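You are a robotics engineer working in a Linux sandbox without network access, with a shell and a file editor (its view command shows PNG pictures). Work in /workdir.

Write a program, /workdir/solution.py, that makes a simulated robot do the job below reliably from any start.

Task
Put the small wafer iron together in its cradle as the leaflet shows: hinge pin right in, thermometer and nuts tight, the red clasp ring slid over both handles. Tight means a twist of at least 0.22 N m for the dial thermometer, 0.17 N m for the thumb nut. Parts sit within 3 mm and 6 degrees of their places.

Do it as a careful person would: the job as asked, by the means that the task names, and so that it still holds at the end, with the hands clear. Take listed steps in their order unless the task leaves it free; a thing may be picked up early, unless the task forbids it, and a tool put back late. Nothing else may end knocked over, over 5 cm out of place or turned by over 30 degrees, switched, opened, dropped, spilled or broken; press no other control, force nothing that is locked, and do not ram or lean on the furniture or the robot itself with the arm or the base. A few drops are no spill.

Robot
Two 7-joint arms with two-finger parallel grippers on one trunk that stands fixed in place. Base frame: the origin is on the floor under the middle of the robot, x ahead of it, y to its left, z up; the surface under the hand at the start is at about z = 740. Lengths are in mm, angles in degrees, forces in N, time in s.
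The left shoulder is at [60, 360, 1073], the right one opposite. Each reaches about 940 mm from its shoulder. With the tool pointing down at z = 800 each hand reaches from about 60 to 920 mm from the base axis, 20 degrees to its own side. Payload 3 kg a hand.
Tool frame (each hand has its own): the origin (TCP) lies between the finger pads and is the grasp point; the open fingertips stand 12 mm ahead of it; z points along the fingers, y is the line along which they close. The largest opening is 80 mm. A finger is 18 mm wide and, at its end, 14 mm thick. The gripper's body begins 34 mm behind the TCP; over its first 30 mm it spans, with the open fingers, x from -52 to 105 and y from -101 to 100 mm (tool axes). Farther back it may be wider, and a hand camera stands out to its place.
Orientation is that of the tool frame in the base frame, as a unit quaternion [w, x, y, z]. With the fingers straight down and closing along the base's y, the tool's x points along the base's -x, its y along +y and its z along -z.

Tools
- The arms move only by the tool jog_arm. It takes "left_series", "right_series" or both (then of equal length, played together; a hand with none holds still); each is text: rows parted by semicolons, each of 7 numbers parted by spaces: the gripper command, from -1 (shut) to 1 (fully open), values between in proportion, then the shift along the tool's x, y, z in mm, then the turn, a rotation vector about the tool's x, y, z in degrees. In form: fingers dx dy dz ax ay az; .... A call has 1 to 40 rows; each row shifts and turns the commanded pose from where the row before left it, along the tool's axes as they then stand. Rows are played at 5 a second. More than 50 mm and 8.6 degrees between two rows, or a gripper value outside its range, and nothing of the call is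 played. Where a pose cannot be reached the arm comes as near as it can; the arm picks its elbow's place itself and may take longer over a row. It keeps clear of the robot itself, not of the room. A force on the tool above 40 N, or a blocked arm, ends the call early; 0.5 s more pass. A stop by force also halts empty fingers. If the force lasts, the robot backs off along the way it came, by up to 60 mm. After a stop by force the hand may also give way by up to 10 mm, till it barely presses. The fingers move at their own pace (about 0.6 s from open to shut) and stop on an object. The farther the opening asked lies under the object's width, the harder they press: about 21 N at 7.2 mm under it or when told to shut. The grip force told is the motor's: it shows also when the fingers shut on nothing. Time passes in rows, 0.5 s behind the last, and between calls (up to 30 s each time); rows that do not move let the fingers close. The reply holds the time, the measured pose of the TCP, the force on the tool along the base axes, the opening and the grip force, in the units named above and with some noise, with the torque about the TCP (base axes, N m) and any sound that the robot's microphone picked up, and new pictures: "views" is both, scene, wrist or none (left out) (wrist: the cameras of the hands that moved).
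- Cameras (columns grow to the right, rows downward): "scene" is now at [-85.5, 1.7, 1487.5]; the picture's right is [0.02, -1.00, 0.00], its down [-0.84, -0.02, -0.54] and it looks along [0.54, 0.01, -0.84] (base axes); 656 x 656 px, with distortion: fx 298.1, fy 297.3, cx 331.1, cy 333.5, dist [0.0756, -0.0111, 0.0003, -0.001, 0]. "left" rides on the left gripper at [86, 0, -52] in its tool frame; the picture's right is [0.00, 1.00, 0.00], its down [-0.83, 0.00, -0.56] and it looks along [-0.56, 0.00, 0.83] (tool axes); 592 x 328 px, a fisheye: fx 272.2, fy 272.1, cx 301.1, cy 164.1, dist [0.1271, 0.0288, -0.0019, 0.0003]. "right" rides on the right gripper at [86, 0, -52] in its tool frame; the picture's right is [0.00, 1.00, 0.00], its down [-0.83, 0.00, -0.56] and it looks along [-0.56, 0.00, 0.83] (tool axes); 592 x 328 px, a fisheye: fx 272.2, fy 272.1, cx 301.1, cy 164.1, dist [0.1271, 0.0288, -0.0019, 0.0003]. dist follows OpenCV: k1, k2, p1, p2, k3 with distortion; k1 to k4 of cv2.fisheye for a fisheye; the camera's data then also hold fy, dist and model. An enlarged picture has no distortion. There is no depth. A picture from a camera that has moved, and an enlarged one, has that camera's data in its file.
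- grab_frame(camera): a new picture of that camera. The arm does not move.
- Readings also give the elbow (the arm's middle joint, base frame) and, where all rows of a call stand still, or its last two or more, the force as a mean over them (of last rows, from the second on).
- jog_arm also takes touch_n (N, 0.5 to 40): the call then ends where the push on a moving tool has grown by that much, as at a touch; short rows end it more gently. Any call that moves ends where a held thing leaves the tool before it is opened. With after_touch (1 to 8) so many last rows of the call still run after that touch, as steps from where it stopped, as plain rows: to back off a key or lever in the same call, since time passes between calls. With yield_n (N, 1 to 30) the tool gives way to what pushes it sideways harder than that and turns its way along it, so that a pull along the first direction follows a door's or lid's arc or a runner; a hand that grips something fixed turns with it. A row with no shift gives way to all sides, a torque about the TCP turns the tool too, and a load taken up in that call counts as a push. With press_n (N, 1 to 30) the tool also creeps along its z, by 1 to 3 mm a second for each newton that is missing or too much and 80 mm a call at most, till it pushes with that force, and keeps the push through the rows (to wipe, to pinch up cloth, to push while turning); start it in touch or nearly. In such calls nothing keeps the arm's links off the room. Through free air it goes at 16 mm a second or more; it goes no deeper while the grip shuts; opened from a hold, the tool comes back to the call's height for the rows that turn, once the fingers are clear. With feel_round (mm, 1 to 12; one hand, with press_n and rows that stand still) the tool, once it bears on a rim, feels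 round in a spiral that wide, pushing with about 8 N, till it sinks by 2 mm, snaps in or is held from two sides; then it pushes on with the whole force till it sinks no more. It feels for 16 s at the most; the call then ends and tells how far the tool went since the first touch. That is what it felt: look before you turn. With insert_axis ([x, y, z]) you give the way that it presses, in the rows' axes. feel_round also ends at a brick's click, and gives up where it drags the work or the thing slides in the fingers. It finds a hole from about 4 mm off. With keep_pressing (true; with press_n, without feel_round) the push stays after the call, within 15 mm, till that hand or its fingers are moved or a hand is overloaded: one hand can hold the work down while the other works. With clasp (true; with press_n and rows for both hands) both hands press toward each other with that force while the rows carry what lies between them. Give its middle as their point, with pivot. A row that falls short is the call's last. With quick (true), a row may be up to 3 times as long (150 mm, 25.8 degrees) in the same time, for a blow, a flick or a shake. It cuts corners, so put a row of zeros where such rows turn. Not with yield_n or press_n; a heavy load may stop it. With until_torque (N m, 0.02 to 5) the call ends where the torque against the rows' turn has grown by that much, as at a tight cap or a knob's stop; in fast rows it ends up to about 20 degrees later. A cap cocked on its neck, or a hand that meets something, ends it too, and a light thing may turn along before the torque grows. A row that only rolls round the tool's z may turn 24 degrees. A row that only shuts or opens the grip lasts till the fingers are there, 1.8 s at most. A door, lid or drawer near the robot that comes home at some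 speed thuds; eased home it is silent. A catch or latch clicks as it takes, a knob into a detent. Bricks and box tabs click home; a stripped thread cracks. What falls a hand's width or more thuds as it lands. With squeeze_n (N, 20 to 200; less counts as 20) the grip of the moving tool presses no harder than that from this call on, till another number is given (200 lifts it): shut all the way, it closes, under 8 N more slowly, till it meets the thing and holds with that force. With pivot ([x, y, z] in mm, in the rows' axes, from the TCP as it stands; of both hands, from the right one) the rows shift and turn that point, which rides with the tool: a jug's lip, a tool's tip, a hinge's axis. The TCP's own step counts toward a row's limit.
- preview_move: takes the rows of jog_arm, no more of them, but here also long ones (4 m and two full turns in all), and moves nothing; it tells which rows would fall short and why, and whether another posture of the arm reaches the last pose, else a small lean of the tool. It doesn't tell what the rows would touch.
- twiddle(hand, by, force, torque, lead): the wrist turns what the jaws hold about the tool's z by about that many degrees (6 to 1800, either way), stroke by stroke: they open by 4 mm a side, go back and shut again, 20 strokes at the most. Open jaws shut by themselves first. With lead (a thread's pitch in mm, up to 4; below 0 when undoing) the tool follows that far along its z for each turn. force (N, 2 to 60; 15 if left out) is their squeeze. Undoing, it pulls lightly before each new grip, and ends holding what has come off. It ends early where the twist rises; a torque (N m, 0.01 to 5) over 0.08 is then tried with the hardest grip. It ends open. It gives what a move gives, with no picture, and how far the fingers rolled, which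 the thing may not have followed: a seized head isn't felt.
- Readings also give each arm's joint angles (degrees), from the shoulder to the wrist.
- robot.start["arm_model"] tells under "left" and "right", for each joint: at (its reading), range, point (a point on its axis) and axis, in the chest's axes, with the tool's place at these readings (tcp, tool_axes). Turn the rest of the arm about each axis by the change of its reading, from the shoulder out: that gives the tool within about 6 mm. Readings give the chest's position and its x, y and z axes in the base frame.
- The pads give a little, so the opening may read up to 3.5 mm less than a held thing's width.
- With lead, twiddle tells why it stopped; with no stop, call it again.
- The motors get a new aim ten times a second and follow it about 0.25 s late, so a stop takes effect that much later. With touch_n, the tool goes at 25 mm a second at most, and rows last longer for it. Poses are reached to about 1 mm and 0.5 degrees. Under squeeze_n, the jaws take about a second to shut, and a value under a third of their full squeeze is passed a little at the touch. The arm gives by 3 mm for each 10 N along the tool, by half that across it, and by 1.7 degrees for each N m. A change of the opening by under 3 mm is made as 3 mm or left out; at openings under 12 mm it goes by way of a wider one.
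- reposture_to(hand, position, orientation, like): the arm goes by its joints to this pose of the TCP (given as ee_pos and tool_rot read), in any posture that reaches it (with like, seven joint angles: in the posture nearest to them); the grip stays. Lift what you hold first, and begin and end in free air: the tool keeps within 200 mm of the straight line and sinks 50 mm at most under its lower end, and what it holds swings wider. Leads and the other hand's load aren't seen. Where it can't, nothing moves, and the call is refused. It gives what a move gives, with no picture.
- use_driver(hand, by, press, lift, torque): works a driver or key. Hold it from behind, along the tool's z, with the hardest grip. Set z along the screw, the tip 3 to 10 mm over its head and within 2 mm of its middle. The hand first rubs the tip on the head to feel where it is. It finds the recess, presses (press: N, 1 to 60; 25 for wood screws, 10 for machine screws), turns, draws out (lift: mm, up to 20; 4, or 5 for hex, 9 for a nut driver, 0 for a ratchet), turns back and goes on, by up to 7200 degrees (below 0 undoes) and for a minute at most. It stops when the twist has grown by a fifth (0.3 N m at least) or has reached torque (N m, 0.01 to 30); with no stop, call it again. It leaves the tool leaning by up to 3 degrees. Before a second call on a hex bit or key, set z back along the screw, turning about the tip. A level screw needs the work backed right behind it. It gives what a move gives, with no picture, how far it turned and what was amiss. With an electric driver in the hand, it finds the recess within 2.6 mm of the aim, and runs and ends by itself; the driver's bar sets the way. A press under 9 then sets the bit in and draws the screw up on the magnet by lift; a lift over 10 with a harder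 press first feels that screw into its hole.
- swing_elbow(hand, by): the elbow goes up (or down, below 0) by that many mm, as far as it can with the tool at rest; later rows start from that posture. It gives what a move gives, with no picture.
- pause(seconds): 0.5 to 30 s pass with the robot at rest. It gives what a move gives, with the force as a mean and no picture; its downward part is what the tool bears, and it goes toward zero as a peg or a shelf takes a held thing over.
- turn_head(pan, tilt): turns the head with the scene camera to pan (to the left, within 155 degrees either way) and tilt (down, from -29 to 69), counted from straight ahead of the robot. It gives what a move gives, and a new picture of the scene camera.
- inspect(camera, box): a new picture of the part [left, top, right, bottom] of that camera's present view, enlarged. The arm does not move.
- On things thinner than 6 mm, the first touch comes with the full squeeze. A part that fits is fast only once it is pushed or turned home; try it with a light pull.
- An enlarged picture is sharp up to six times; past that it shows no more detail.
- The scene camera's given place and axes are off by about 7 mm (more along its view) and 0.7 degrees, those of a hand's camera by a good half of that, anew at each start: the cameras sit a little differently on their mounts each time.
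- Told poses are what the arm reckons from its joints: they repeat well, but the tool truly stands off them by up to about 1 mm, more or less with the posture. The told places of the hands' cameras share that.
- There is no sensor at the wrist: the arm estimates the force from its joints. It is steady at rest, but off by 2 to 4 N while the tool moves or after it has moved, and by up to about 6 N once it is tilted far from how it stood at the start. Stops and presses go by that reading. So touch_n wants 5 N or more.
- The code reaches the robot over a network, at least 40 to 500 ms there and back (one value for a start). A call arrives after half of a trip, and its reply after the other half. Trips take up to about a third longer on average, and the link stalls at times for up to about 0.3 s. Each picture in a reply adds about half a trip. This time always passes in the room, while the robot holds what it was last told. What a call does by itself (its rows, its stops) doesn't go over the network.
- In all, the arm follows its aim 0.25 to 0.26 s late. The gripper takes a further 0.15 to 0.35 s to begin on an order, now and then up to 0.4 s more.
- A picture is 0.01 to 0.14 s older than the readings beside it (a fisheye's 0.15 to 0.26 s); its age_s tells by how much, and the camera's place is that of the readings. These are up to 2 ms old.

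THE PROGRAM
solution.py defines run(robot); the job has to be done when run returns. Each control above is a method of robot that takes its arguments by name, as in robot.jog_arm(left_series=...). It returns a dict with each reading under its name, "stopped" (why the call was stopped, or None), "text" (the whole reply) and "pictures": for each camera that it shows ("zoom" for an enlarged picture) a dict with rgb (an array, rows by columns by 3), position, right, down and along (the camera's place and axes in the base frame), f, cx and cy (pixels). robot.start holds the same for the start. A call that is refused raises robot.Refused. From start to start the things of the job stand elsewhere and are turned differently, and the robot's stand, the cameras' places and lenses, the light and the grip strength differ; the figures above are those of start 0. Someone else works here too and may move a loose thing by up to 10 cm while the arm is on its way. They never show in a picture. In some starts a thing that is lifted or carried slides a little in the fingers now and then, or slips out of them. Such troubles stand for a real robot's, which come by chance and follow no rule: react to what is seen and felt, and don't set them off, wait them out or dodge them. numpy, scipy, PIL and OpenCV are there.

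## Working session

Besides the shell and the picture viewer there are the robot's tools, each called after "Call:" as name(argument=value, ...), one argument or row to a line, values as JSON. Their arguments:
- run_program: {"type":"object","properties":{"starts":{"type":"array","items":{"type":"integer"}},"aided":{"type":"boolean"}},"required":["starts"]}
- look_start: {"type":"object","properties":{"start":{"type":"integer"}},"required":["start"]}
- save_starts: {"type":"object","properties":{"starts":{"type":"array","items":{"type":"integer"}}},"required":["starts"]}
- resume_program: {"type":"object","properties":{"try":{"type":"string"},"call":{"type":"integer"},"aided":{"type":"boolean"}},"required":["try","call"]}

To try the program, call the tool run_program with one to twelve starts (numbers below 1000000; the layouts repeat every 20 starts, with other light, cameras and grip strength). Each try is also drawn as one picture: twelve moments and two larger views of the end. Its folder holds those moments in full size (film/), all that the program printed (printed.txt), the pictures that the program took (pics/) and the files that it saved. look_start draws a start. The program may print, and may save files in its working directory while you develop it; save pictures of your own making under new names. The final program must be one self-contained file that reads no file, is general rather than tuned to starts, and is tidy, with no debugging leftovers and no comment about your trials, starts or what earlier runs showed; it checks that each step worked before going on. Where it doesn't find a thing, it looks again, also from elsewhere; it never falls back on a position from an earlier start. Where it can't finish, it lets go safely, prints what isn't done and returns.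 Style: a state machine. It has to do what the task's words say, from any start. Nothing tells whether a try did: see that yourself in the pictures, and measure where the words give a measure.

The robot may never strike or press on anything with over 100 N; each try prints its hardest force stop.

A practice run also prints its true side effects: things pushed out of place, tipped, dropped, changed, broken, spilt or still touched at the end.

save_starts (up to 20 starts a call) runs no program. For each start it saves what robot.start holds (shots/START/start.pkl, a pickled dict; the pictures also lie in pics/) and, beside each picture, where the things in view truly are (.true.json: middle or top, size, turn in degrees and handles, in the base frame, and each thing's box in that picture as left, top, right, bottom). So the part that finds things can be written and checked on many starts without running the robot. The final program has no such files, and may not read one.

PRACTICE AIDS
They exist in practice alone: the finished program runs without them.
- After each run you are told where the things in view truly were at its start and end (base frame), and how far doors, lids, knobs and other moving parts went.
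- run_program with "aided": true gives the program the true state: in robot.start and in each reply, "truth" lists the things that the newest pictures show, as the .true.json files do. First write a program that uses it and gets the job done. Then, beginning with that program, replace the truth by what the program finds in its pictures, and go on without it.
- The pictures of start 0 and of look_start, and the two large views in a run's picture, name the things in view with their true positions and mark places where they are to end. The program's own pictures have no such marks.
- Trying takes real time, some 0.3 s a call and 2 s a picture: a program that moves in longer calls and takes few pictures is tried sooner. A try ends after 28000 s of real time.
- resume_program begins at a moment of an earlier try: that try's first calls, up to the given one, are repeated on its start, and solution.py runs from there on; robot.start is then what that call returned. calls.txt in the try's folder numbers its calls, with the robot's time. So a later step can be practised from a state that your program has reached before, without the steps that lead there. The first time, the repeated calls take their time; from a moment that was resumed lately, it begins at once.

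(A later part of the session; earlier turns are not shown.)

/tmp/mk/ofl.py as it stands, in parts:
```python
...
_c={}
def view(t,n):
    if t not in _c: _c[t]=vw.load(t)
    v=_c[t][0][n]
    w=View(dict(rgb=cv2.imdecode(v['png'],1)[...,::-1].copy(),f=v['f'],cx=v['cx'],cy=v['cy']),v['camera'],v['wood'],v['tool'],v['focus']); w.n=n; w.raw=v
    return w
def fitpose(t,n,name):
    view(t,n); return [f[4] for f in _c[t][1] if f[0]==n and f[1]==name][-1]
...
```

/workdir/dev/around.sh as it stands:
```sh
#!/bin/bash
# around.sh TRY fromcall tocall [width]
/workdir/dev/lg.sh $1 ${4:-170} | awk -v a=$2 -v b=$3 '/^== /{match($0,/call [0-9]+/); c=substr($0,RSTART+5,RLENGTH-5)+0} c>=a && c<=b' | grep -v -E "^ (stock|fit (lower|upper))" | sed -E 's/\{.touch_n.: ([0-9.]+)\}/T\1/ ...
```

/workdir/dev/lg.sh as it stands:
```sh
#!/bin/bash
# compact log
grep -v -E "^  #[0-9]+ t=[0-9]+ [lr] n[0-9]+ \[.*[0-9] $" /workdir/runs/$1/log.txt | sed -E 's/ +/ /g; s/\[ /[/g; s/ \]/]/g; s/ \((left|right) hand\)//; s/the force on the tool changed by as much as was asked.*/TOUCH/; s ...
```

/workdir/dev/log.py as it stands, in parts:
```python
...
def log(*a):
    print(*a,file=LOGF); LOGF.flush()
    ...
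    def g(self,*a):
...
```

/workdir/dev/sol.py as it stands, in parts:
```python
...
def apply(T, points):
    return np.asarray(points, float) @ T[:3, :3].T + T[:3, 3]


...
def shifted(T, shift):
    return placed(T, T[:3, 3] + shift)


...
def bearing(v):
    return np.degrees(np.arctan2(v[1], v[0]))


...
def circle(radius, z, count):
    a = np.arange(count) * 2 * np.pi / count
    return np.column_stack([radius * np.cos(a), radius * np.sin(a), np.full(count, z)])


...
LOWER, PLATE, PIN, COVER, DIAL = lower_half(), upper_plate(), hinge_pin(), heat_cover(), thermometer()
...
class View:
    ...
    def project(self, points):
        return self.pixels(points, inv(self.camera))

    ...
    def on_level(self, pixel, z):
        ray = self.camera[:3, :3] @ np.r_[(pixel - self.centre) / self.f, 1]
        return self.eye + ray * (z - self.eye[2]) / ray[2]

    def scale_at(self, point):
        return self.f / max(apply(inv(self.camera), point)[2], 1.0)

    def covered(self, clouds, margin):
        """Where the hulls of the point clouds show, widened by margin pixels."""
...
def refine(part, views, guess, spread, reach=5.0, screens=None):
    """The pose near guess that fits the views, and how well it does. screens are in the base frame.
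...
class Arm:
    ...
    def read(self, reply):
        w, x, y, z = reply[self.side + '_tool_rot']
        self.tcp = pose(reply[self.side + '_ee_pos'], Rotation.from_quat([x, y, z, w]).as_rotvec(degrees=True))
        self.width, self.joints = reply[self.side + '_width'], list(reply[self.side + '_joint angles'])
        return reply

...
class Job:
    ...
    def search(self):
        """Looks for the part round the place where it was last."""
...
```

```bash
cd /workdir; dev/around.sh 031_start84 40 95 200; echo ------; dev/around.sh 031_start57 77 122 220
```

```text
== carry upper plate @43
 gauge upper plate [21] [0.3 -0. 0.1] [-0.1 -0.3 -0.1] 0.75
 track lower half [22] [-0.18 -0.33 -0.13] [-0.01 -0. 0.25] 0.74 0.2s
== push upper plate @51
 #52 t=113 r n24 T10 [541.6 125.7 802.7] err [0.7 0.84 9.81] [-0.1 -0.2 0.1] F [0.4 0.4 -3.9] J [33 45 14 94 -16 42 -126] w 21.4 40.3 TOUCH
== check upper plate @54
 track lower half [23] [-1.68 -0.45 -0.18] [-0.02 -0. -0.93] 0.66 0.2s
 best upper plate [23] [542.2 44.1 800.5] z [-0. 0. 1.] 0.82 of [0.79 0.52 0.32] [-0.4 3.9]
 plan upper plate 0.0s right 1.8 open 36 take [541. 126. 802.] yaw -180 sw [-0. 0.] put [540. 125. 802.] yaw 179 sw [-0. 0.]
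== grasp upper plate @55
 #59 t=124 r n13 T8 [541.9 126.2 801.] err [0.49 0.44 -0.53] [0. -0.1 -0.2] F [-0.9 0.6 1.5] J [32 46 15 94 -16 43 -126] w 36.5 0.2 
!! trouble Traceback (most recent call last):
 File "solution.py", line 1831, in drive
 try: state=state()
 ~~~~~^^
 File "solution.py", line 1512, in grasp
 self.plan = plan._replace(take=part.lying(T, bench.free_spots(self.thing)[0]) @ inv(T) @ take)
 ~~~~~~~~~~~~~~~~~~~~~~~~~~~~^^^
IndexError: list index out of range

== recover upper plate @60
== carry upper plate @63
 gauge upper plate [25] [0.5 -0.1 -0.3] [-0.1 -0.3 -0.1] 0.7
 track lower half [26] [-0.58 -0.07 -0.13] [0.01 -0. 0.18] 0.78 0.2s
== push upper plate @68
 #69 t=143 r n24 T10 [541.2 125.9 801.3] err [0.35 0.8 9.94] [-0.1 0.1 0.1] F [-1.1 0.9 -1.7] J [32 46 15 94 -16 42 -126] w 21.4 39.8 TOUCH
== check upper plate @71
 track lower half [27] [-2.24 -0.46 -0.26] [-0.03 -0. -0.8] 0.68 0.2s
 best upper plate [27] [541.4 44.2 800.4] z [-0. 0. 1.] 0.8 of [0.78 0.72 0.3] [-0.4 3.5]
 plan upper plate 0.0s right 1.8 open 36 take [541. 126. 801.] yaw 0 sw [0. -0.] put [539. 125. 802.] yaw -1 sw [0. 0.]
== grasp upper plate @72
 #76 t=159 r n14 T8 [540.8 125.3 801.9] err [-0.18 -0.27 0.41] [-0.1 0.1 0.1] F [0.2 0.4 -0.9] J [59 46 -15 94 16 43 35] w 36.5 0.0 
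!! trouble Traceback (most recent call last):
 File "solution.py", line 1831, in drive
 try: state=state()
 ~~~~~^^
 File "solution.py", line 1512, in grasp
 self.plan = plan._replace(take=part.lying(T, bench.free_spots(self.thing)[0]) @ inv(T) @ take)
 ~~~~~~~~~~~~~~~~~~~~~~~~~~~~^^^
IndexError: list index out of range

== recover upper plate @77
== carry upper plate @80
 gauge upper plate [29] [0.8 0. 0.] [-0. -0.2 0.3] 0.72
 track lower half [30] [-0.17 -0.25 -0.07] [0. 0. 0.66] 0.75 0.2s
== push upper plate @84
 #85 t=175 r n24 T10 [542.2 125.5 805.9] err [0.95 0.55 13.36] [-0.1 -0.2 -0.1] F [-1.6 -0.6 0.6] J [59 45 -16 94 16 43 35] w 21.4 40.1 TOUCH
== check upper plate @87
 track lower half [31] [-0.37 -0.66 -0.31] [-0.03 -0.01 0.19] 0.64 0.2s
 best upper plate [31] [543.1 43.3 800.5] z [0. 0. 1.] 0.8 of [0.8 0.78 0.66] [-0.2 1.8]
== choose upper plate @88
 plan hinge pin 0.3s right 5.2 open 29.5 take [342. -130. 764.] yaw -1 sw [0. -9.] put [503. 220. 791.] yaw 2 sw [15. -15.]
== measure hinge pin @88
 plan hinge pin 0.3s left 3.7 open 29.5 take [344. -130. 763.] yaw 0 sw [-0. -0.] put [505. 222. 791.] yaw 0 sw [30. 0.]
 best hinge pin [33, 34] [373.6 -130.1 755.6] z [1. 0. 0.] 0.86 of [0.86] 
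== measure hinge pin @95
 plan hinge pin 0.2s left 3.7 open 29.5 take [345. -130. 763.] yaw 0 sw [-0. -0.] put [505. 222. 791.] yaw 0 sw [30. 0.]
 best hinge pin [36, 37] [374.9 -130.2 755.4] z [1. 0. 0.01] 0.87 of [0.87] 
------
== grasp hinge pin @77
 fit hinge pin [31] [-0.77 0.21 -0.06 0. 0. -0.] 0.9
 #81 t=188 l n14 T8 [393. -119.7 763.2] err [-0.24 -0.6 0.24] [-0.2 -0.1 0.2] F [1.1 0.2 0.6] J [29 40 25 116 -32 30 72] w 30.0 0.2 
== carry hinge pin @83
 gauge hinge pin [32] [0.6 -0.2 -3.5] [0. -7. -0.1] 0.57
 track lower half [33] [-2.51 -0.95 -0.01] [-0. 0. -1.25] 0.58 0.2s
== push hinge pin @87
 #88 t=204 l n45 T14 [507.1 224.1 790.3] err [-59.78 1.34 -0.62] [-0.1 0.2 0.1] F [-2.3 1.1 0.4] J [-49 40 53 140 -3 23 -1] w 14.4 45.1 TOUCH
 #89 t=206 l n40 T20 [507.2 222.7 790.2] err [-59.68 -0.06 -0.72] [-0. 0.2 -0.2] F [-1.9 1.6 0.6] J [-49 40 53 140 -3 23 -2] w 14.4 44.7 TOUCH
!! trouble the hinge pin stuck 50 mm short
== recover hinge pin @89
== carry hinge pin @92
 gauge hinge pin [34] [0.7 -0. 2.5] [-0. 5.6 0.] 0.75
 track lower half [35] [-2.75 -0.9 0.06] [0. 0. -1.16] 0.33 0.1s
!! trouble the seat of the hinge pin is not in sight
== recover hinge pin @95
== set_down hinge pin @97
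 #99 t=225 l n19 T6 [394.3 -118.4 763.9] err [1.06 0.7 3.94] [-0.1 -0. -0.2] F [1.3 0.7 1.8] J [32 39 21 117 -28 29 69] w 14.4 45.0 TOUCH
== choose hinge pin @101
 plan hinge pin 0.2s left 6.0 open 29.5 take [393. -119. 764.] yaw -5 sw [0. -2.] put [556. 223. 791.] yaw -1 sw [30. 0.]
== measure hinge pin @101
 plan hinge pin 0.2s left 6.0 open 29.5 take [395. -119. 763.] yaw -5 sw [-0. -0.] put [556. 223. 791.] yaw -1 sw [30. 0.]
 best hinge pin [37, 38] [424.8 -121.4 754.8] z [1. -0.08 0.] 0.86 of [0.86] 
== grasp hinge pin @107
 fit hinge pin [39] [-1.02 0.11 -0.08 0. 0. -0.] 0.87
 #111 t=247 l n13 T8 [395.3 -119.5 763.2] err [0.93 -0.69 0.24] [0.1 -0.2 -0.2] F [2.7 0.9 2.4] J [35 39 19 117 -26 29 68] w 29.2 0.1 
== carry hinge pin @113
 gauge hinge pin [40] [0.1 -0.4 0.8] [-0. 0.8 0.2] 0.64
 track lower half [41] [-0.16 -0.87 0.04] [-0. 0.01 -1.47] 0.55 0.2s
== push hinge pin @119
 #120 t=272 l n45 T14 [558.7 224.1 791.8] err [-10.58 0.94 0.46] [0.1 0.3 -0.4] F [-1. 0.5 0.1] J [-39 38 46 135 13 18 -13] w 14.4 44.7 TOUCH
== check hinge pin @122
 track lower half [42] [2.09 0.06 0.02] [0.01 -0. 0.12] 0.64 0.2s
 best hinge pin [42] [587. 220.2 784.5] z [1. -0. 0.01] 0.9 of [0.9 0.88 0.87] [0.4 0.9]
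```

```bash
cd /workdir; dev/around.sh 031_start85 296 312 240; echo ------; dev/around.sh 031_start82 143 170 220; echo; for r in runs/031_*; do echo $r $(grep -c reposture $r/log.txt) $(grep -m1 "fit lower" $r/log.txt | awk '{print $NF}') $(grep -A8 "== post" $r/log.txt | grep "best clasp" | sed -E 's/ +/ /g'); done
```

```text
== check thumb nut @298
 track upper plate [90] [0.73 -1.01 0.21] [-0.02 -0.01 2.14] 0.71 0.6s
 best thumb nut [90] [699.4 -131.1 819.] z [-0.01 -0. 1.] 0.83 of [0.83 0.82 0.82] [1.1 1.2]
== choose thumb nut @299
== review hinge pin @299
== check hinge pin @300
!! trouble the left arm did not get through: it fell short
== recover hinge pin @302
== review hinge pin @304
== check hinge pin @304
 track lower half [91] [0.58 0.93 -0.12] [-0. -0. 0.14] 0.63 0.2s
 best hinge pin [91] [684.8 169.6 784.2] z [1. -0.01 0.] 0.89 of [0.89 0.79 0.79] [1.5 0.3]
 plan hinge pin 0.3s left 4.7 open 29.5 take [655. 173. 790.] yaw -1 sw [30. -0.] put [657. 173. 791.] yaw 0 sw [30. 0.]
== grasp hinge pin @306
 fit hinge pin [92] [-1.28 -0.79 -0.03 0. 0. 0.] 0.88
 #310 t=1040 l n13 T8 [654.3 172.7 789.7] err [0.16 0.02 -0.6] [-0.1 0.3 -0.2] F [-0.4 1.2 -1.4] J [-31 50 44 114 -5 26 5] w 29.2 0.1 
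== push hinge pin @311
 #312 t=1044 l n9 T14 [658.5 173.1 790.2] err [-8.54 0.38 -0.1] [-0. 0.6 -0.4] F [-3.1 0.3 -2.] J [-30 51 44 112 -5 27 5] w 14.4 42.9 TOUCH
------
== carry spacer @146
 gauge spacer [52] [0.2 -0.1 0.4] [-0. -0.1 -0.] 0.93
 track upper plate [53] [4.36 -1.72 -0.24] [0.02 0. 1.04] 0.85 0.3s
== push spacer @150
 #151 t=429 l n36 T7.0 [599.8 -121.1 840.4] err [0.39 -0.86 48.28] [-0.1 0.2 -0.3] F [-0.7 0.1 2.4] J [15 54 36 81 -35 56 -30] w 16.2 20.8 TOUCH
 #152 t=432 l n33 T20 [600. -120.2 833.4] err [0.59 0.04 41.28] [-0.1 0.2 -0.3] F [-1.4 0.2 2.4] J [15 54 36 81 -35 56 -30] w 15.9 21.1 TOUCH
 #153 t=440 l n5 {'press_n': 12, 'feel_round': 2.5, 'insert_axis': [-0.0015478191699664927, 6.428416216097284e-05, 0.9999988000609618]} [596. -118.3 832.9] err [-3.41 1.94 -0.5] [-1. 0.1 -0.2] F [0.8 -3. 0.4] J [14 54 36
 #154 t=441 l n28 T7.0 [596. -118.6 833.2] err [0. -0.3 41.09] [0.1 0.1 -0.] F [-0.8 -0.5 0.9] J [15 54 36 83 -34 54 -30] w 15.9 21.3 TOUCH
!! trouble the spacer stuck 31 mm short
== recover spacer @154
== carry spacer @157
!! trouble the spacer has slipped in the fingers
== recover spacer @159
== set_down spacer @161
 #163 t=458 l n19 T6 [438.9 -148.1 756.1] err [0.43 -0.94 4.78] [-0.1 0.1 0.2] F [-1.3 -1.3 1.4] J [20 51 34 103 -43 40 -25] w 15.9 21.3 TOUCH
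== choose spacer @165
 plan spacer 0.3s left 2.0 open 30.8 take [439. -149. 756.] yaw -105 sw [0. -0.] put [599. -121. 802.] yaw -44 sw [0. 0.]
== measure spacer @165
 plan spacer 0.4s left 2.3 open 30.8 take [440. -146. 754.] yaw -105 sw [-0. 0.] put [599. -121. 802.] yaw -44 sw [0. 0.]
 best spacer [56, 57] [440.3 -145.9 744.7] z [-0. -0. 1.] 0.81 of [0.81 0.81 0.81] 

runs/031_start57 1 0.65
runs/031_start66 0 0.72
runs/031_start70 1 0.49
runs/031_start71 0 0.49
runs/031_start80 2 0.6
runs/031_start81 1 0.73
runs/031_start82 1 0.83
runs/031_start83 1 0.82
runs/031_start84 0 0.83
runs/031_start85 0 0.86
runs/031_start88 1 0.84
runs/031_start89 0 0.85
```

```bash
cd /workdir; grep -n -E "^  #(299|300|301|302|303|304|305) " runs/031_start85/log.txt | cut -c1-260; for r in 80 81 82; do grep -A8 "== post" runs/031_start$r/log.txt | cut -c1-200; done; grep -h reposture runs/031_*/log.txt | cut -c1-330
```

```text
403:  #300 t=1021 r n21 [ 298.3 -698.3 1050. ] err [-1.7  1.7  0. ] [ 0.1 -0.2 -0.3] F [-1.7 -0.8  1.1] J [-32 -24 -22 145 -10  58 -47] w 34.9 0.0 
405:  #301 t=1026 l n21 [693.4 128.3 915.3] err [-6.78 -5.28  3.7 ] [ 0.1 -0.3 -0.6] F [-1.8  1.  -1.8] J [-17  41  45  96 -34  57 -29] w 38.2 0.1 
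410:  #305 t=1031 l n5 [684.1 175.2 893.1] err [ 0.35 -0.03  0.04] [-0.1  0.2 -0.2] F [-1.   1.4 -0.2] J [-23  40  46 102 -35  53 -31] w 38.2 0.1 
== post
  #331 t=1128 r n4 [ 300. -700. 1050.] err [0. 0. 0.] [ 0.   0.  -0.3] F [-0.4  0.1  0.6] J [-10 -29 -42 144 -22  60 -37] w 29.4 0.0 
== post
  #338 t=1144 r n4 [ 300.1 -700.2 1050. ] err [ 0.1 -0.2  0. ] [-0.1 -0.1 -0.1] F [-0.6 -0.3 -1. ] J [-11 -29 -42 144 -22  60 -37] w 29.2 0.1 
== post
  #357 t=1187 r n4 [ 299.9 -699.9 1050.9] err [-0.1  0.1  0.9] [ 0.  -0.  -0.1] F [-0.2 -1.1 -1.4] J [-20 -26 -33 144 -16  59 -42] w 29.5 0.0 
  #342 t=1188 reposture_to {'hand': 'right', 'position': [300.0, -700.0, 1050.0], 'orientation': [6.123233995736766e-17, 0.0, 1.0, 0.0], 'like': [5.7, -7.0, 4.6, 127.9, 0.7, 59.1, 10.0]} | 
  #136 t=256 reposture_to {'hand': 'left', 'position': [300.0, 700.0, 1050.0], 'orientation': [6.123233995736766e-17, 0.0, 1.0, 0.0], 'like': [13.3, 14.6, 4.9, 93.8, -1.4, 71.6, 18.5]} | 
  #119 t=257 reposture_to {'hand': 'left', 'position': [300.0, 700.0, 1050.0], 'orientation': [6.123233995736766e-17, 0.0, 1.0, 0.0], 'like': [18.1, 6.5, 4.9, 116.8, -0.7, 56.8, 23.2]} | 
  #326 t=1116 reposture_to {'hand': 'right', 'position': [300.0, -700.0, 1050.0], 'orientation': [6.123233995736766e-17, 0.0, 1.0, 0.0], 'like': [5.3, -20.5, 4.7, 149.3, 2.1, 51.2, 8.3]} | 
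  #333 t=1130 reposture_to {'hand': 'right', 'position': [300.0, -700.0, 1050.0], 'orientation': [6.123233995736766e-17, 0.0, 1.0, 0.0], 'like': [1.5, -7.9, 0.7, 124.4, 0.1, 63.5, 2.2]} | 
  #351 t=1172 reposture_to {'hand': 'right', 'position': [300.0, -700.0, 1050.0], 'orientation': [6.123233995736766e-17, 0.0, 1.0, 0.0], 'like': [-7.1, -12.3, 2.0, 142.7, 0.5, 49.6, -5.6]} | 
  #104 t=240 reposture_to {'hand': 'left', 'position': [300.0, 700.0, 1050.0], 'orientation': [6.123233995736766e-17, 0.0, 1.0, 0.0], 'like': [13.1, -4.6, 5.0, 118.5, 0.4, 66.1, 17.9]} | 
  #221 t=582 reposture_to {'hand': 'right', 'position': [300.0, -700.0, 1050.0], 'orientation': [6.123233995736766e-17, 0.0, 1.0, 0.0], 'like': [14.9, 7.6, 5.4, 115.1, -0.8, 57.3, 20.7]} | 
```

```bash
cd /workdir; python3 dev/vw.py 031_start57 32 33 34 35 40 41 -c 3 -s 500
```

```text
(no output)
```

View /tmp/m.png

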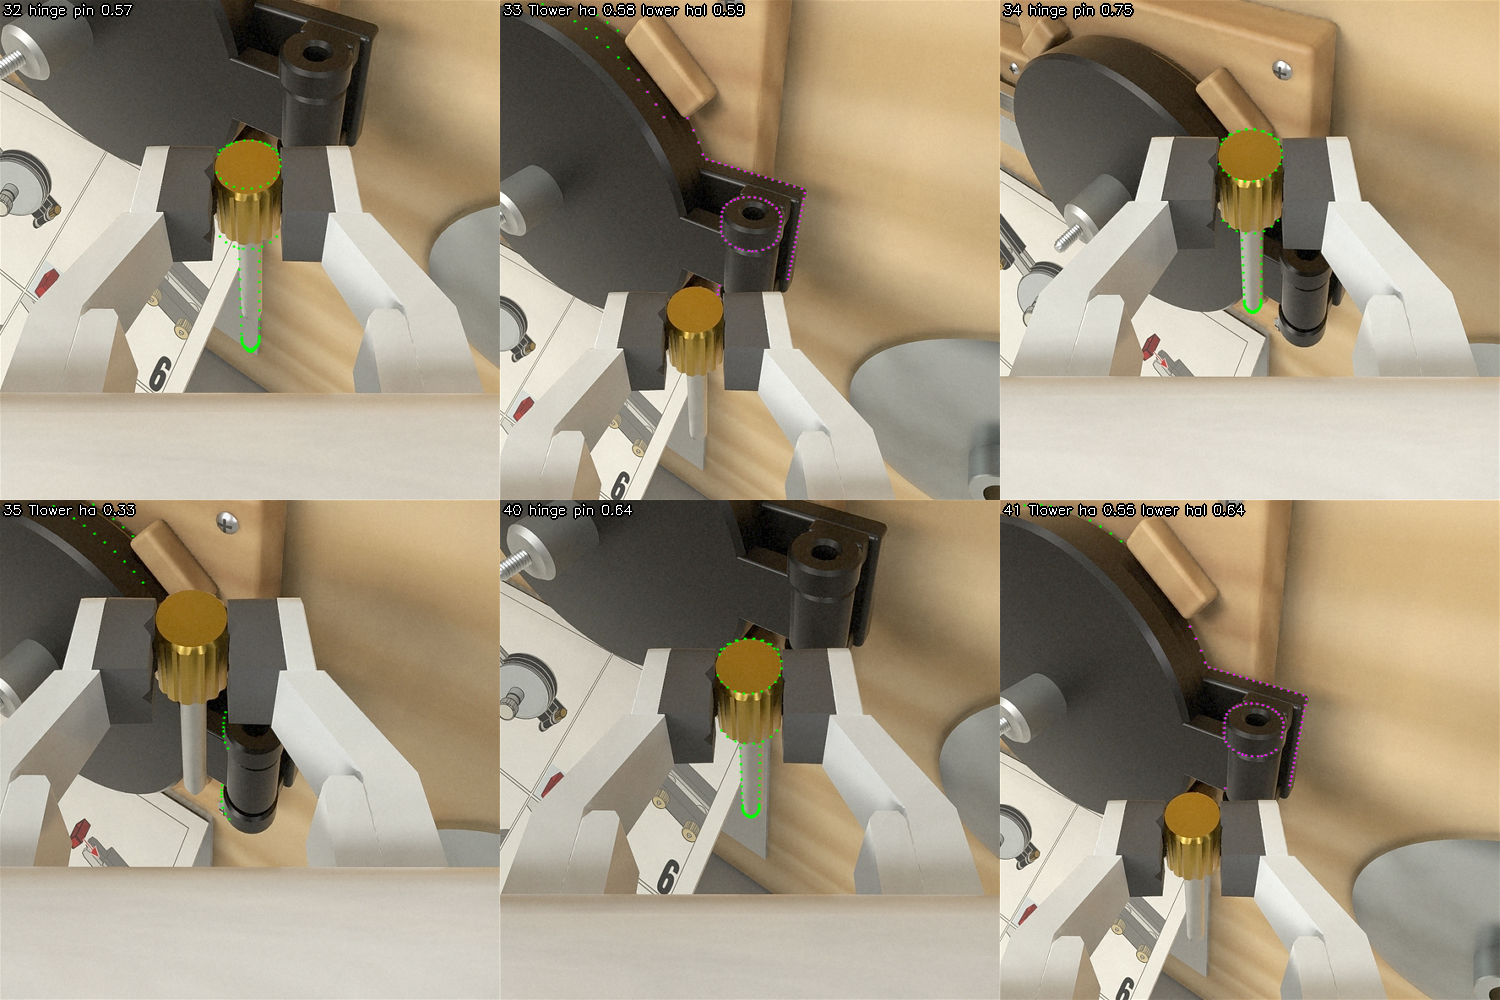

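```bash
cd /workdir; grep -n -E "^  #[0-9]+ t=[0-9]+ l " runs/031_start85/log.txt | awk -F'#' '{split($2,a," "); if (a[1]>255 && a[1]<312) print}' | cut -c1-220; sed -n 296,306p runs/031_start85/calls.txt | cut -c1-250; grep -h "gauge" runs/031_*/log.txt | sed -E 's/ +/ /g' | awk '{m=$NF; n=$2" "$3; sub(/ \[.*/,"",n); a[n]=a[n]" "m} END{for(k in a) print k, a[k]}'
```

```text
355:  #265 t=802 l n21 [695.6 129.4 915.1] err [-4.56 -4.24  3.41] [-0.3 -0.2 -0.8] F [-1.3  0.6 -2.7] J [-17  42  45  96 -34  57 -30] w 38.2 0.0 
361:  #268 t=809 l n21 [ 304.3  703.3 1046.2] err [ 4.3  3.3 -3.8] [-0.3 -0.3 -0.7] F [-1.1  1.  -2. ] J [-76 -22  20 144   9  57 -63] w 38.2 0.1 
405:  #301 t=1026 l n21 [693.4 128.3 915.3] err [-6.78 -5.28  3.7 ] [ 0.1 -0.3 -0.6] F [-1.8  1.  -1.8] J [-17  41  45  96 -34  57 -29] w 38.2 0.1 
410:  #305 t=1031 l n5 [684.1 175.2 893.1] err [ 0.35 -0.03  0.04] [-0.1  0.2 -0.2] F [-1.   1.4 -0.2] J [-23  40  46 102 -35  53 -31] w 38.2 0.1 
416:  #307 t=1036 l n14 [655.6 195.7 829.6] err [ 0.05 -0.27  0.3 ] [-0.3  0.2 -0.2] F [-2.2  0.1 -1.2] J [-36  46  48 115  -4  30   4] w 29.2 0.0 
418:  #309 t=1037 l n3 [654.5 188.8 817.9] err [ 0.27  0.12 -0.11] [-0.2  0.3 -0.2] F [-0.7  1.1 -1.6] J [-34  47  46 115  -4  28   4] w 29.2 0.1 
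419:  #310 t=1040 l n13 {'touch_n': 8} [654.3 172.7 789.7] err [ 0.16  0.02 -0.6 ] [-0.1  0.3 -0.2] F [-0.4  1.2 -1.4] J [-31  50  44 114  -5  26   5] w 29.2 0.1 
420:  #311 t=1042 l n1 [654.3 172.8 789.8] err [ 0.16  0.12 -0.5 ] [-0.3  0.2 -0.2] F [-0.5  1.3 -1. ] J [-31  50  44 114  -5  26   5] w 14.4 42.9 
296 1012.3 s twiddle
297 1013.1 s jog_arm
298 1014.9 s jog_arm
299 1015.0 s inspect
300 1020.7 s jog_arm
301 1025.7 s jog_arm
302 1026.8 s pause
303 1027.9 s pause
304 1029.0 s pause
305 1030.8 s jog_arm
306 1030.9 s inspect
spacer  0.95 0.92 0.9 0.93 0.92 0.91 0.92 0.91 0.82 0.85 0.86 0.93 0.93 0.88 0.92 0.88 0.9 0.86 0.89 0.83 0.9 0.84 0.95 0.91 0.88
hinge pin  0.57 0.75 0.64 0.73 0.73 0.62 0.79 0.74 0.72 0.73 0.62 0.73 0.62 0.71
handle grip  0.88 0.65 0.83 0.85 0.86 0.85 0.83 0.86 0.82 0.85 0.81 0.84
thermometer  0.87 0.79 0.86 0.85 0.82 0.84 0.79 0.87 0.86 0.82 0.69 0.87
upper plate  0.79 0.75 0.74 0.76 0.76 0.76 0.78 0.72 0.75 0.7 0.72 0.79 0.71 0.74
clasp ring  0.94 0.9 0.91 0.94 0.91 0.91 0.94 0.91 0.96 0.88 0.89 0.9
thumb nut  0.98 0.99 0.97 0.93 0.98 0.98 0.97 0.97 0.98 0.93 0.96 0.98 0.97 0.99 0.99 0.92 0.96 0.99 0.98 0.95 0.96 0.99 0.97 0.97
heat cover  0.78 0.71 0.76 0.75 0.72 0.76 0.75 0.69 0.73 0.75 0.69 0.72
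```

```bash
cd /workdir; python3 dev/vw.py 031_start82 52 53 54 -c 3 -s 560; dev/around.sh 031_start82 165 185 200
```

```text
== choose spacer @165
 plan spacer 0.3s left 2.0 open 30.8 take [439. -149. 756.] yaw -105 sw [0. -0.] put [599. -121. 802.] yaw -44 sw [0. 0.]
== measure spacer @165
 plan spacer 0.4s left 2.3 open 30.8 take [440. -146. 754.] yaw -105 sw [-0. 0.] put [599. -121. 802.] yaw -44 sw [0. 0.]
 best spacer [56, 57] [440.3 -145.9 744.7] z [-0. -0. 1.] 0.81 of [0.81 0.81 0.81] 
== grasp spacer @171
 fit spacer [58] [-0.18 0.53 0.02 -0. 0. 0.] 0.9
 #175 t=484 l n13 T8 [440.6 -145.1 755.2] err [0.52 0.3 0.88] [0.3 0. 0.5] F [-1.4 -0.3 1.6] J [20 51 35 103 -44 40 -25] w 31.0 0.1 
== carry spacer @177
 gauge spacer [59] [0.1 -0.1 0.3] [-0. -0.4 -0.] 0.88
 track upper plate [60] [2.77 2.08 -0.33] [0.04 0.01 0.09] 0.78 0.3s
```

View /tmp/m.png

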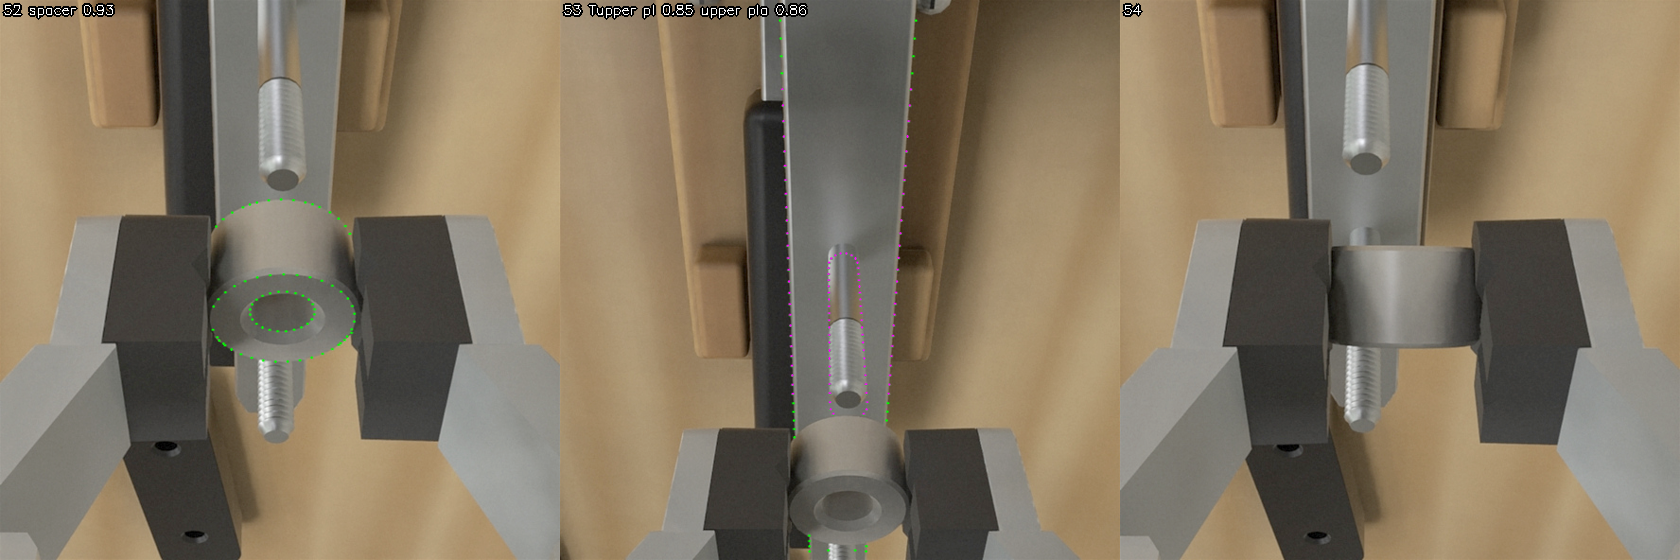

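```bash
cd /workdir/dev; cat m11.py; cat > c12.py <<'E'
from ofl import *
import glob,os
for d in sorted(glob.glob('/workdir/runs/03[01]_*')):
    t=os.path.basename(d)
    v=view(t,2); g=fitpose(t,2,'lower half')
    out=[]
    for sp in ([20,20,0,0,0,10],[20,20,10,1,1,10]):
        T,m=refine(LOWER,[v],shifted(g,(10,5,0)),sp,25); out.append((round(m,2),(T-g)[:3,3].round(1)))
    print(t,out); import ofl; ofl._c.clear()
E
python3 c12.py
```

```text
from ofl import *
import re,os,sys
def cases(t):
    out=[];call=0;state=''
    for l in open(f'/workdir/runs/{t}/log.txt'):
        m=re.match(r'== (\w+).*\(call (\d+)\)',l)
        if m: call=int(m[2]); state=m[1]
        m=re.match(r'\s+track (.*) \[(\d+)\].* ([\d.]+) [\d.]+s',l)
        if m: out.append((call,state,m[1],int(m[2]),float(m[3])))
    return out
for t in sys.argv[1:]:
    snaps=sorted(int(f[:-4]) for f in os.listdir(f'/workdir/runs/{t}/snap'))
    first=next((j.bench.bases for s in snaps[1:] for j in [job_at(t,s)] if j.bench and j.bench.things),None)
    print(t)
    for call,state,name,n,old in cases(t):
        job=job_at(t,call); b=job.bench; b.centred=dict(first); base=PARTS[name]
        v=view(t,n); job.arm.tcp=v.tool
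        if job.step is None: continue
        part=job.step.part
        if state=='check': job.held=None; job.arm.width=HOLDS[part][0].width+6; scr=job.hand()+part.solid.at(b.seat(job.step)); job.step.done=False
        else: scr=job.hand()
        t0=time.time()
        T,m=track(Part(base.name,[(b.group(base),'black')]),v,b.centred[base],b.bases[base],scr+b.solids(but=base))
        O=fitpose(t,n,'T'+name); q=(145,0,0) if base is PLATE else HINGE
        d=apply(T,q)-apply(O,q)
        flag='  <<<<' if norm(d)>0.8 or m<0.45 else ''
        if flag or '-v' in os.environ.get('V',''): print(f'  {state:6s}{part.name:12s} {name:11s} v{n} old {old:.2f} new {m:.2f} diff {d.round(1)} off {(apply(T,q)-apply(b.centred[base],q)).round(1)} {time.time()-t0:.1f}s{flag}')
030_start52 [(0.2, array([23.6,  5.7,  0. ])), (0.2, array([14.5,  4.5, 11.4]))]
030_start53 [(0.84, array([-0., -0., -0.])), (0.84, array([ 1.6,  0.3, -1.6]))]
030_start54 [(0.71, array([ 0., -0.,  0.])), (0.85, array([-3.2, -0.2,  3.3]))]
030_start55 [(0.78, array([25.9, 18.8, -0. ])), (0.89, array([30.5, 19.3, -4.9]))]
030_start56 [(0.8, array([ 0., -0.,  0.])), (0.89, array([-1.1, -0. ,  1.1]))]
030_start57 [(0.62, array([ 0.1,  0.5, -0. ])), (0.85, array([ 6.9,  1.5, -7.9]))]
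030_start58 [(0.76, array([-0.,  0., -0.])), (0.85, array([ 4.7,  0.9, -4.9]))]
030_start59 [(0.32, array([47.8, -4.8,  0. ])), (0.5, array([ 56.1,  -0.5, -13.3]))]
030_start66 [(0.72, array([ 0. ,  0.1, -0. ])), (0.87, array([ 4.1,  0.5, -4.2]))]
030_start67 [(0.85, array([ 0.,  0., -0.])), (0.87, array([ 1.5,  0.2, -1.4]))]
030_start70 [(0.5, array([ 4.5,  5.9, -0. ])), (0.83, array([ 16.4,   2.9, -11.9]))]
030_start71 [(0.48, array([-0. ,  4.6,  0. ])), (0.84, array([ 8.5,  0.5, -8.1]))]
031_start57 [(0.63, array([ 0.1,  0.2, -0. ])), (0.85, array([ 6.7,  1.4, -7.7]))]
031_start66 [(0.71, array([-0., -0., -0.])), (0.86, array([ 3.7,  0.3, -4. ]))]
031_start70 [(0.57, array([ 0.2, -5.5, -0. ])), (0.84, array([ 12.1,  -2.8, -12. ]))]
031_start71 [(0.49, array([0.1, 0.1, 0. ])), (0.86, array([ 8.2, -4. , -7.8]))]
031_start80 [(0.6, array([ 0.,  0., -0.])), (0.89, array([ 10.8,   2.8, -12.1]))]
031_start81 [(0.71, array([-0., -0., -0.])), (0.87, array([ 5.9,  0.4, -6.7]))]
031_start82 [(0.82, array([-0.,  0., -0.])), (0.88, array([ 2. ,  0.1, -2. ]))]
031_start83 [(0.82, array([ 0., -0., -0.])), (0.88, array([ 2.5,  0.2, -2.9]))]
031_start84 [(0.82, array([ 0., -0.,  0.])), (0.87, array([-1.6, -0.3,  2.1]))]
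031_start85 [(0.87, array([ 0.,  0., -0.])), (0.87, array([ 0.8,  0.1, -0.7]))]
031_start88 [(0.83, array([40.1, 18.9, -0. ])), (0.83, array([40.5, 19. , -0.5]))]
031_start89 [(0.85, array([ 0.,  0., -0.])), (0.87, array([ 1.3,  0.3, -1.3]))]
```

```bash
cd /workdir/dev; python3 vw.py 031_start71 1 2 3 -c 3 -s 560
```

```text
(no output)
```

View /tmp/m.png

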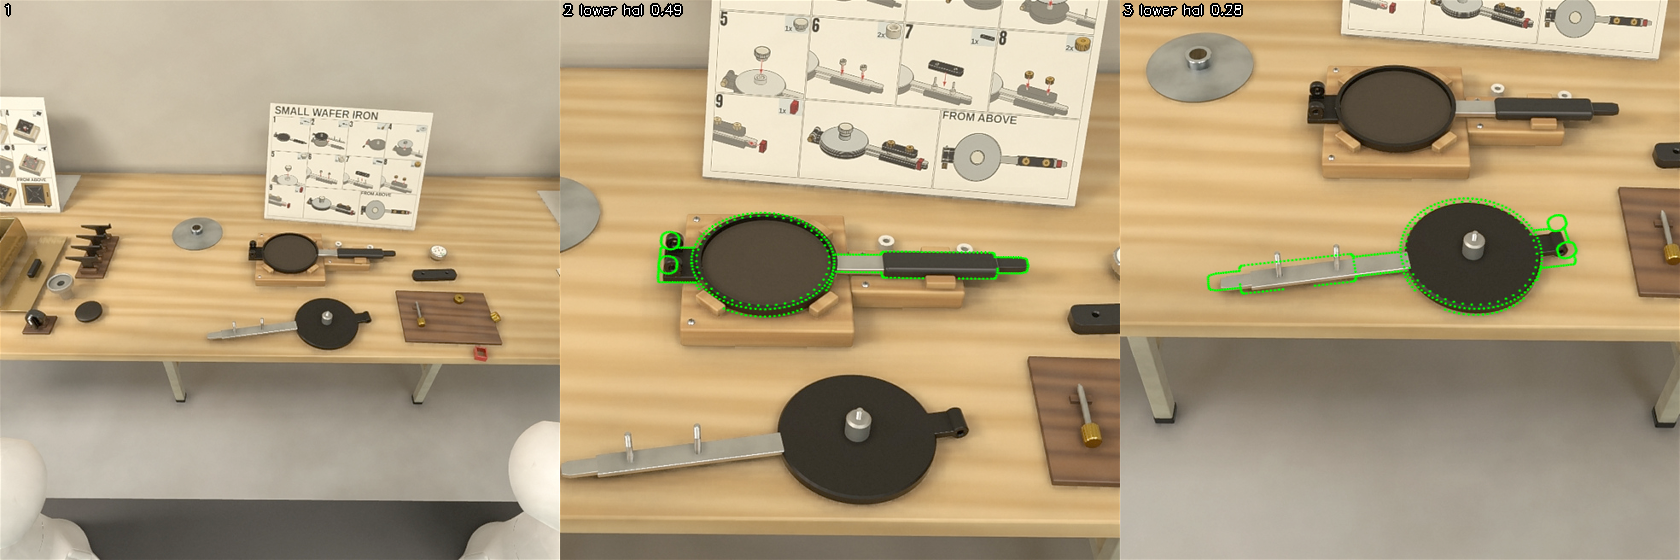

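```bash
cd /workdir/dev; cat > c13.py <<'E'
from ofl import *
import glob,os,ofl
for d in sorted(glob.glob('/workdir/runs/03[01]_*')+glob.glob('/workdir/runs/029_*')):
    t=os.path.basename(d)
    v=view(t,1); nothing=v.covered([],0); out=[]
    lines=open(d+'/log.txt').read().split('== calibrate')[0].split('!! trouble')[0]
    import re
    ns=sorted({int(n) for n in re.findall(r'fit lower half \[(\d+)\]',lines)})[:2]
    for n in ns:
        w=view(t,n); g=fitpose(t,n,'lower half')
        T,m=max((refine(LOWER,[w],shifted(g,(x,0,0)),[20,20,10,0,0,10],25) for x in (0,30,-30)),key=lambda f:f[1])
        P=w.on_level(w.project(T[:3,3]),g[2,3])
        out.append((n,round(m,2),P.round(0),round(bearing(T[:3,0]))))
    print(t,out); ofl._c.clear()
E
python3 c13.py
```

```text
029_start40 [(2, 0.88, array([591.,  79., 765.]), -89)]
029_start41 [(2, 0.87, array([588., -32., 765.]), -89)]
029_start42 [(2, 0.86, array([593.,  29., 765.]), -89)]
029_start43 [(2, 0.87, array([603.,  74., 765.]), -90)]
029_start44 [(2, 0.87, array([536., 123., 765.]), -90)]
029_start45 [(2, 0.85, array([692.,  91., 765.]), -90)]
029_start46 [(2, 0.32, array([524., 260., 765.]), -11), (3, 0.34, array([527., 260., 765.]), -91)]
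029_start47 [(2, 0.35, array([518., 188., 765.]), -1), (3, 0.25, array([519., 188., 765.]), 34)]
029_start48 [(2, 0.81, array([537., 177., 765.]), -89)]
029_start49 [(2, 0.85, array([635., 171., 765.]), -89)]
029_start50 [(2, 0.81, array([687.,  63., 765.]), -89)]
029_start51 [(2, 0.87, array([733., -12., 765.]), -89)]
030_start52 [(2, 0.87, array([529., -27., 765.]), -89)]
030_start53 [(2, 0.84, array([696., 125., 765.]), -89)]
030_start54 [(2, 0.82, array([658., -25., 765.]), -89)]
030_start55 [(2, 0.89, array([642.,  36., 765.]), -90)]
030_start56 [(2, 0.85, array([699.,  16., 765.]), -89)]
030_start57 [(2, 0.85, array([591., 119., 765.]), -91)]
030_start58 [(2, 0.84, array([644., 132., 765.]), -90)]
030_start59 [(2, 0.82, array([599., -32., 765.]), -91)]
030_start66 [(2, 0.84, array([726., 108., 765.]), -90)]
030_start67 [(2, 0.86, array([730.,  84., 765.]), -90)]
030_start70 [(2, 0.84, array([684.,  84., 765.]), -89)]
030_start71 [(2, 0.82, array([724., -25., 765.]), -91)]
031_start57 [(2, 0.84, array([591., 119., 765.]), -91)]
031_start66 [(2, 0.83, array([726., 108., 765.]), -90)]
031_start70 [(2, 0.84, array([684.,  84., 765.]), -89), (3, 0.31, array([491., 239., 765.]), -24)]
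031_start71 [(2, 0.84, array([724., -25., 765.]), -91), (3, 0.38, array([500., -99., 765.]), 97)]
031_start80 [(2, 0.89, array([584.,  73., 765.]), -90)]
031_start81 [(2, 0.86, array([586., -25., 765.]), -90)]
031_start82 [(2, 0.83, array([609.,  26., 765.]), -90)]
031_start83 [(2, 0.85, array([585.,  65., 765.]), -89)]
031_start84 [(2, 0.86, array([543., 125., 765.]), -90)]
031_start85 [(2, 0.87, array([691.,  81., 765.]), -89)]
031_start88 [(2, 0.83, array([542., 173., 765.]), -90)]
031_start89 [(2, 0.87, array([645., 171., 765.]), -90)]
```

```bash
cd /workdir/dev; cat > c14.py <<'E'
from ofl import *
# stud geometry: overlay rims on close views
import re,ofl
tiles=[]
for t,n in (('031_start82',60),('031_start80',None),('031_start83',None),('031_start89',None)):
    if n is None:
        L=open(f'/workdir/runs/{t}/log.txt').read().split('== carry spacer')[1]
        n=int(re.search(r'track upper plate \[(\d+)\]',L)[1])
    v=view(t,n); T=fitpose(t,n,'upper plate')
    c=v.project(apply(T,(145,0,36))); s=v.scale_at(apply(T,(145,0,36))); h=int(26*s)
    k=700/(2*h); M=np.float32([[k,0,350-k*c[0]],[0,k,350-k*c[1]]])
    im=cv2.warpAffine(v.rgb[...,::-1].copy(),M,(700,700),flags=cv2.INTER_CUBIC)
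    for r,z,col in ((1.8,51,(0,255,0)),(2.9,49.5,(255,0,0)),(2.9,35,(0,0,255)),(2.9,12.3,(255,255,0))):
        for p in v.project(apply(T,circle(r,z,20)+(145,0,0))): cv2.circle(im,np.int32((p*k+M[:,2])).tolist(),1,col,-1)
    tiles.append(im)
cv2.imwrite('/tmp/m.png',np.vstack([np.hstack(tiles[:2]),np.hstack(tiles[2:])]))
E
python3 c14.py
```

```text
(no output)
```

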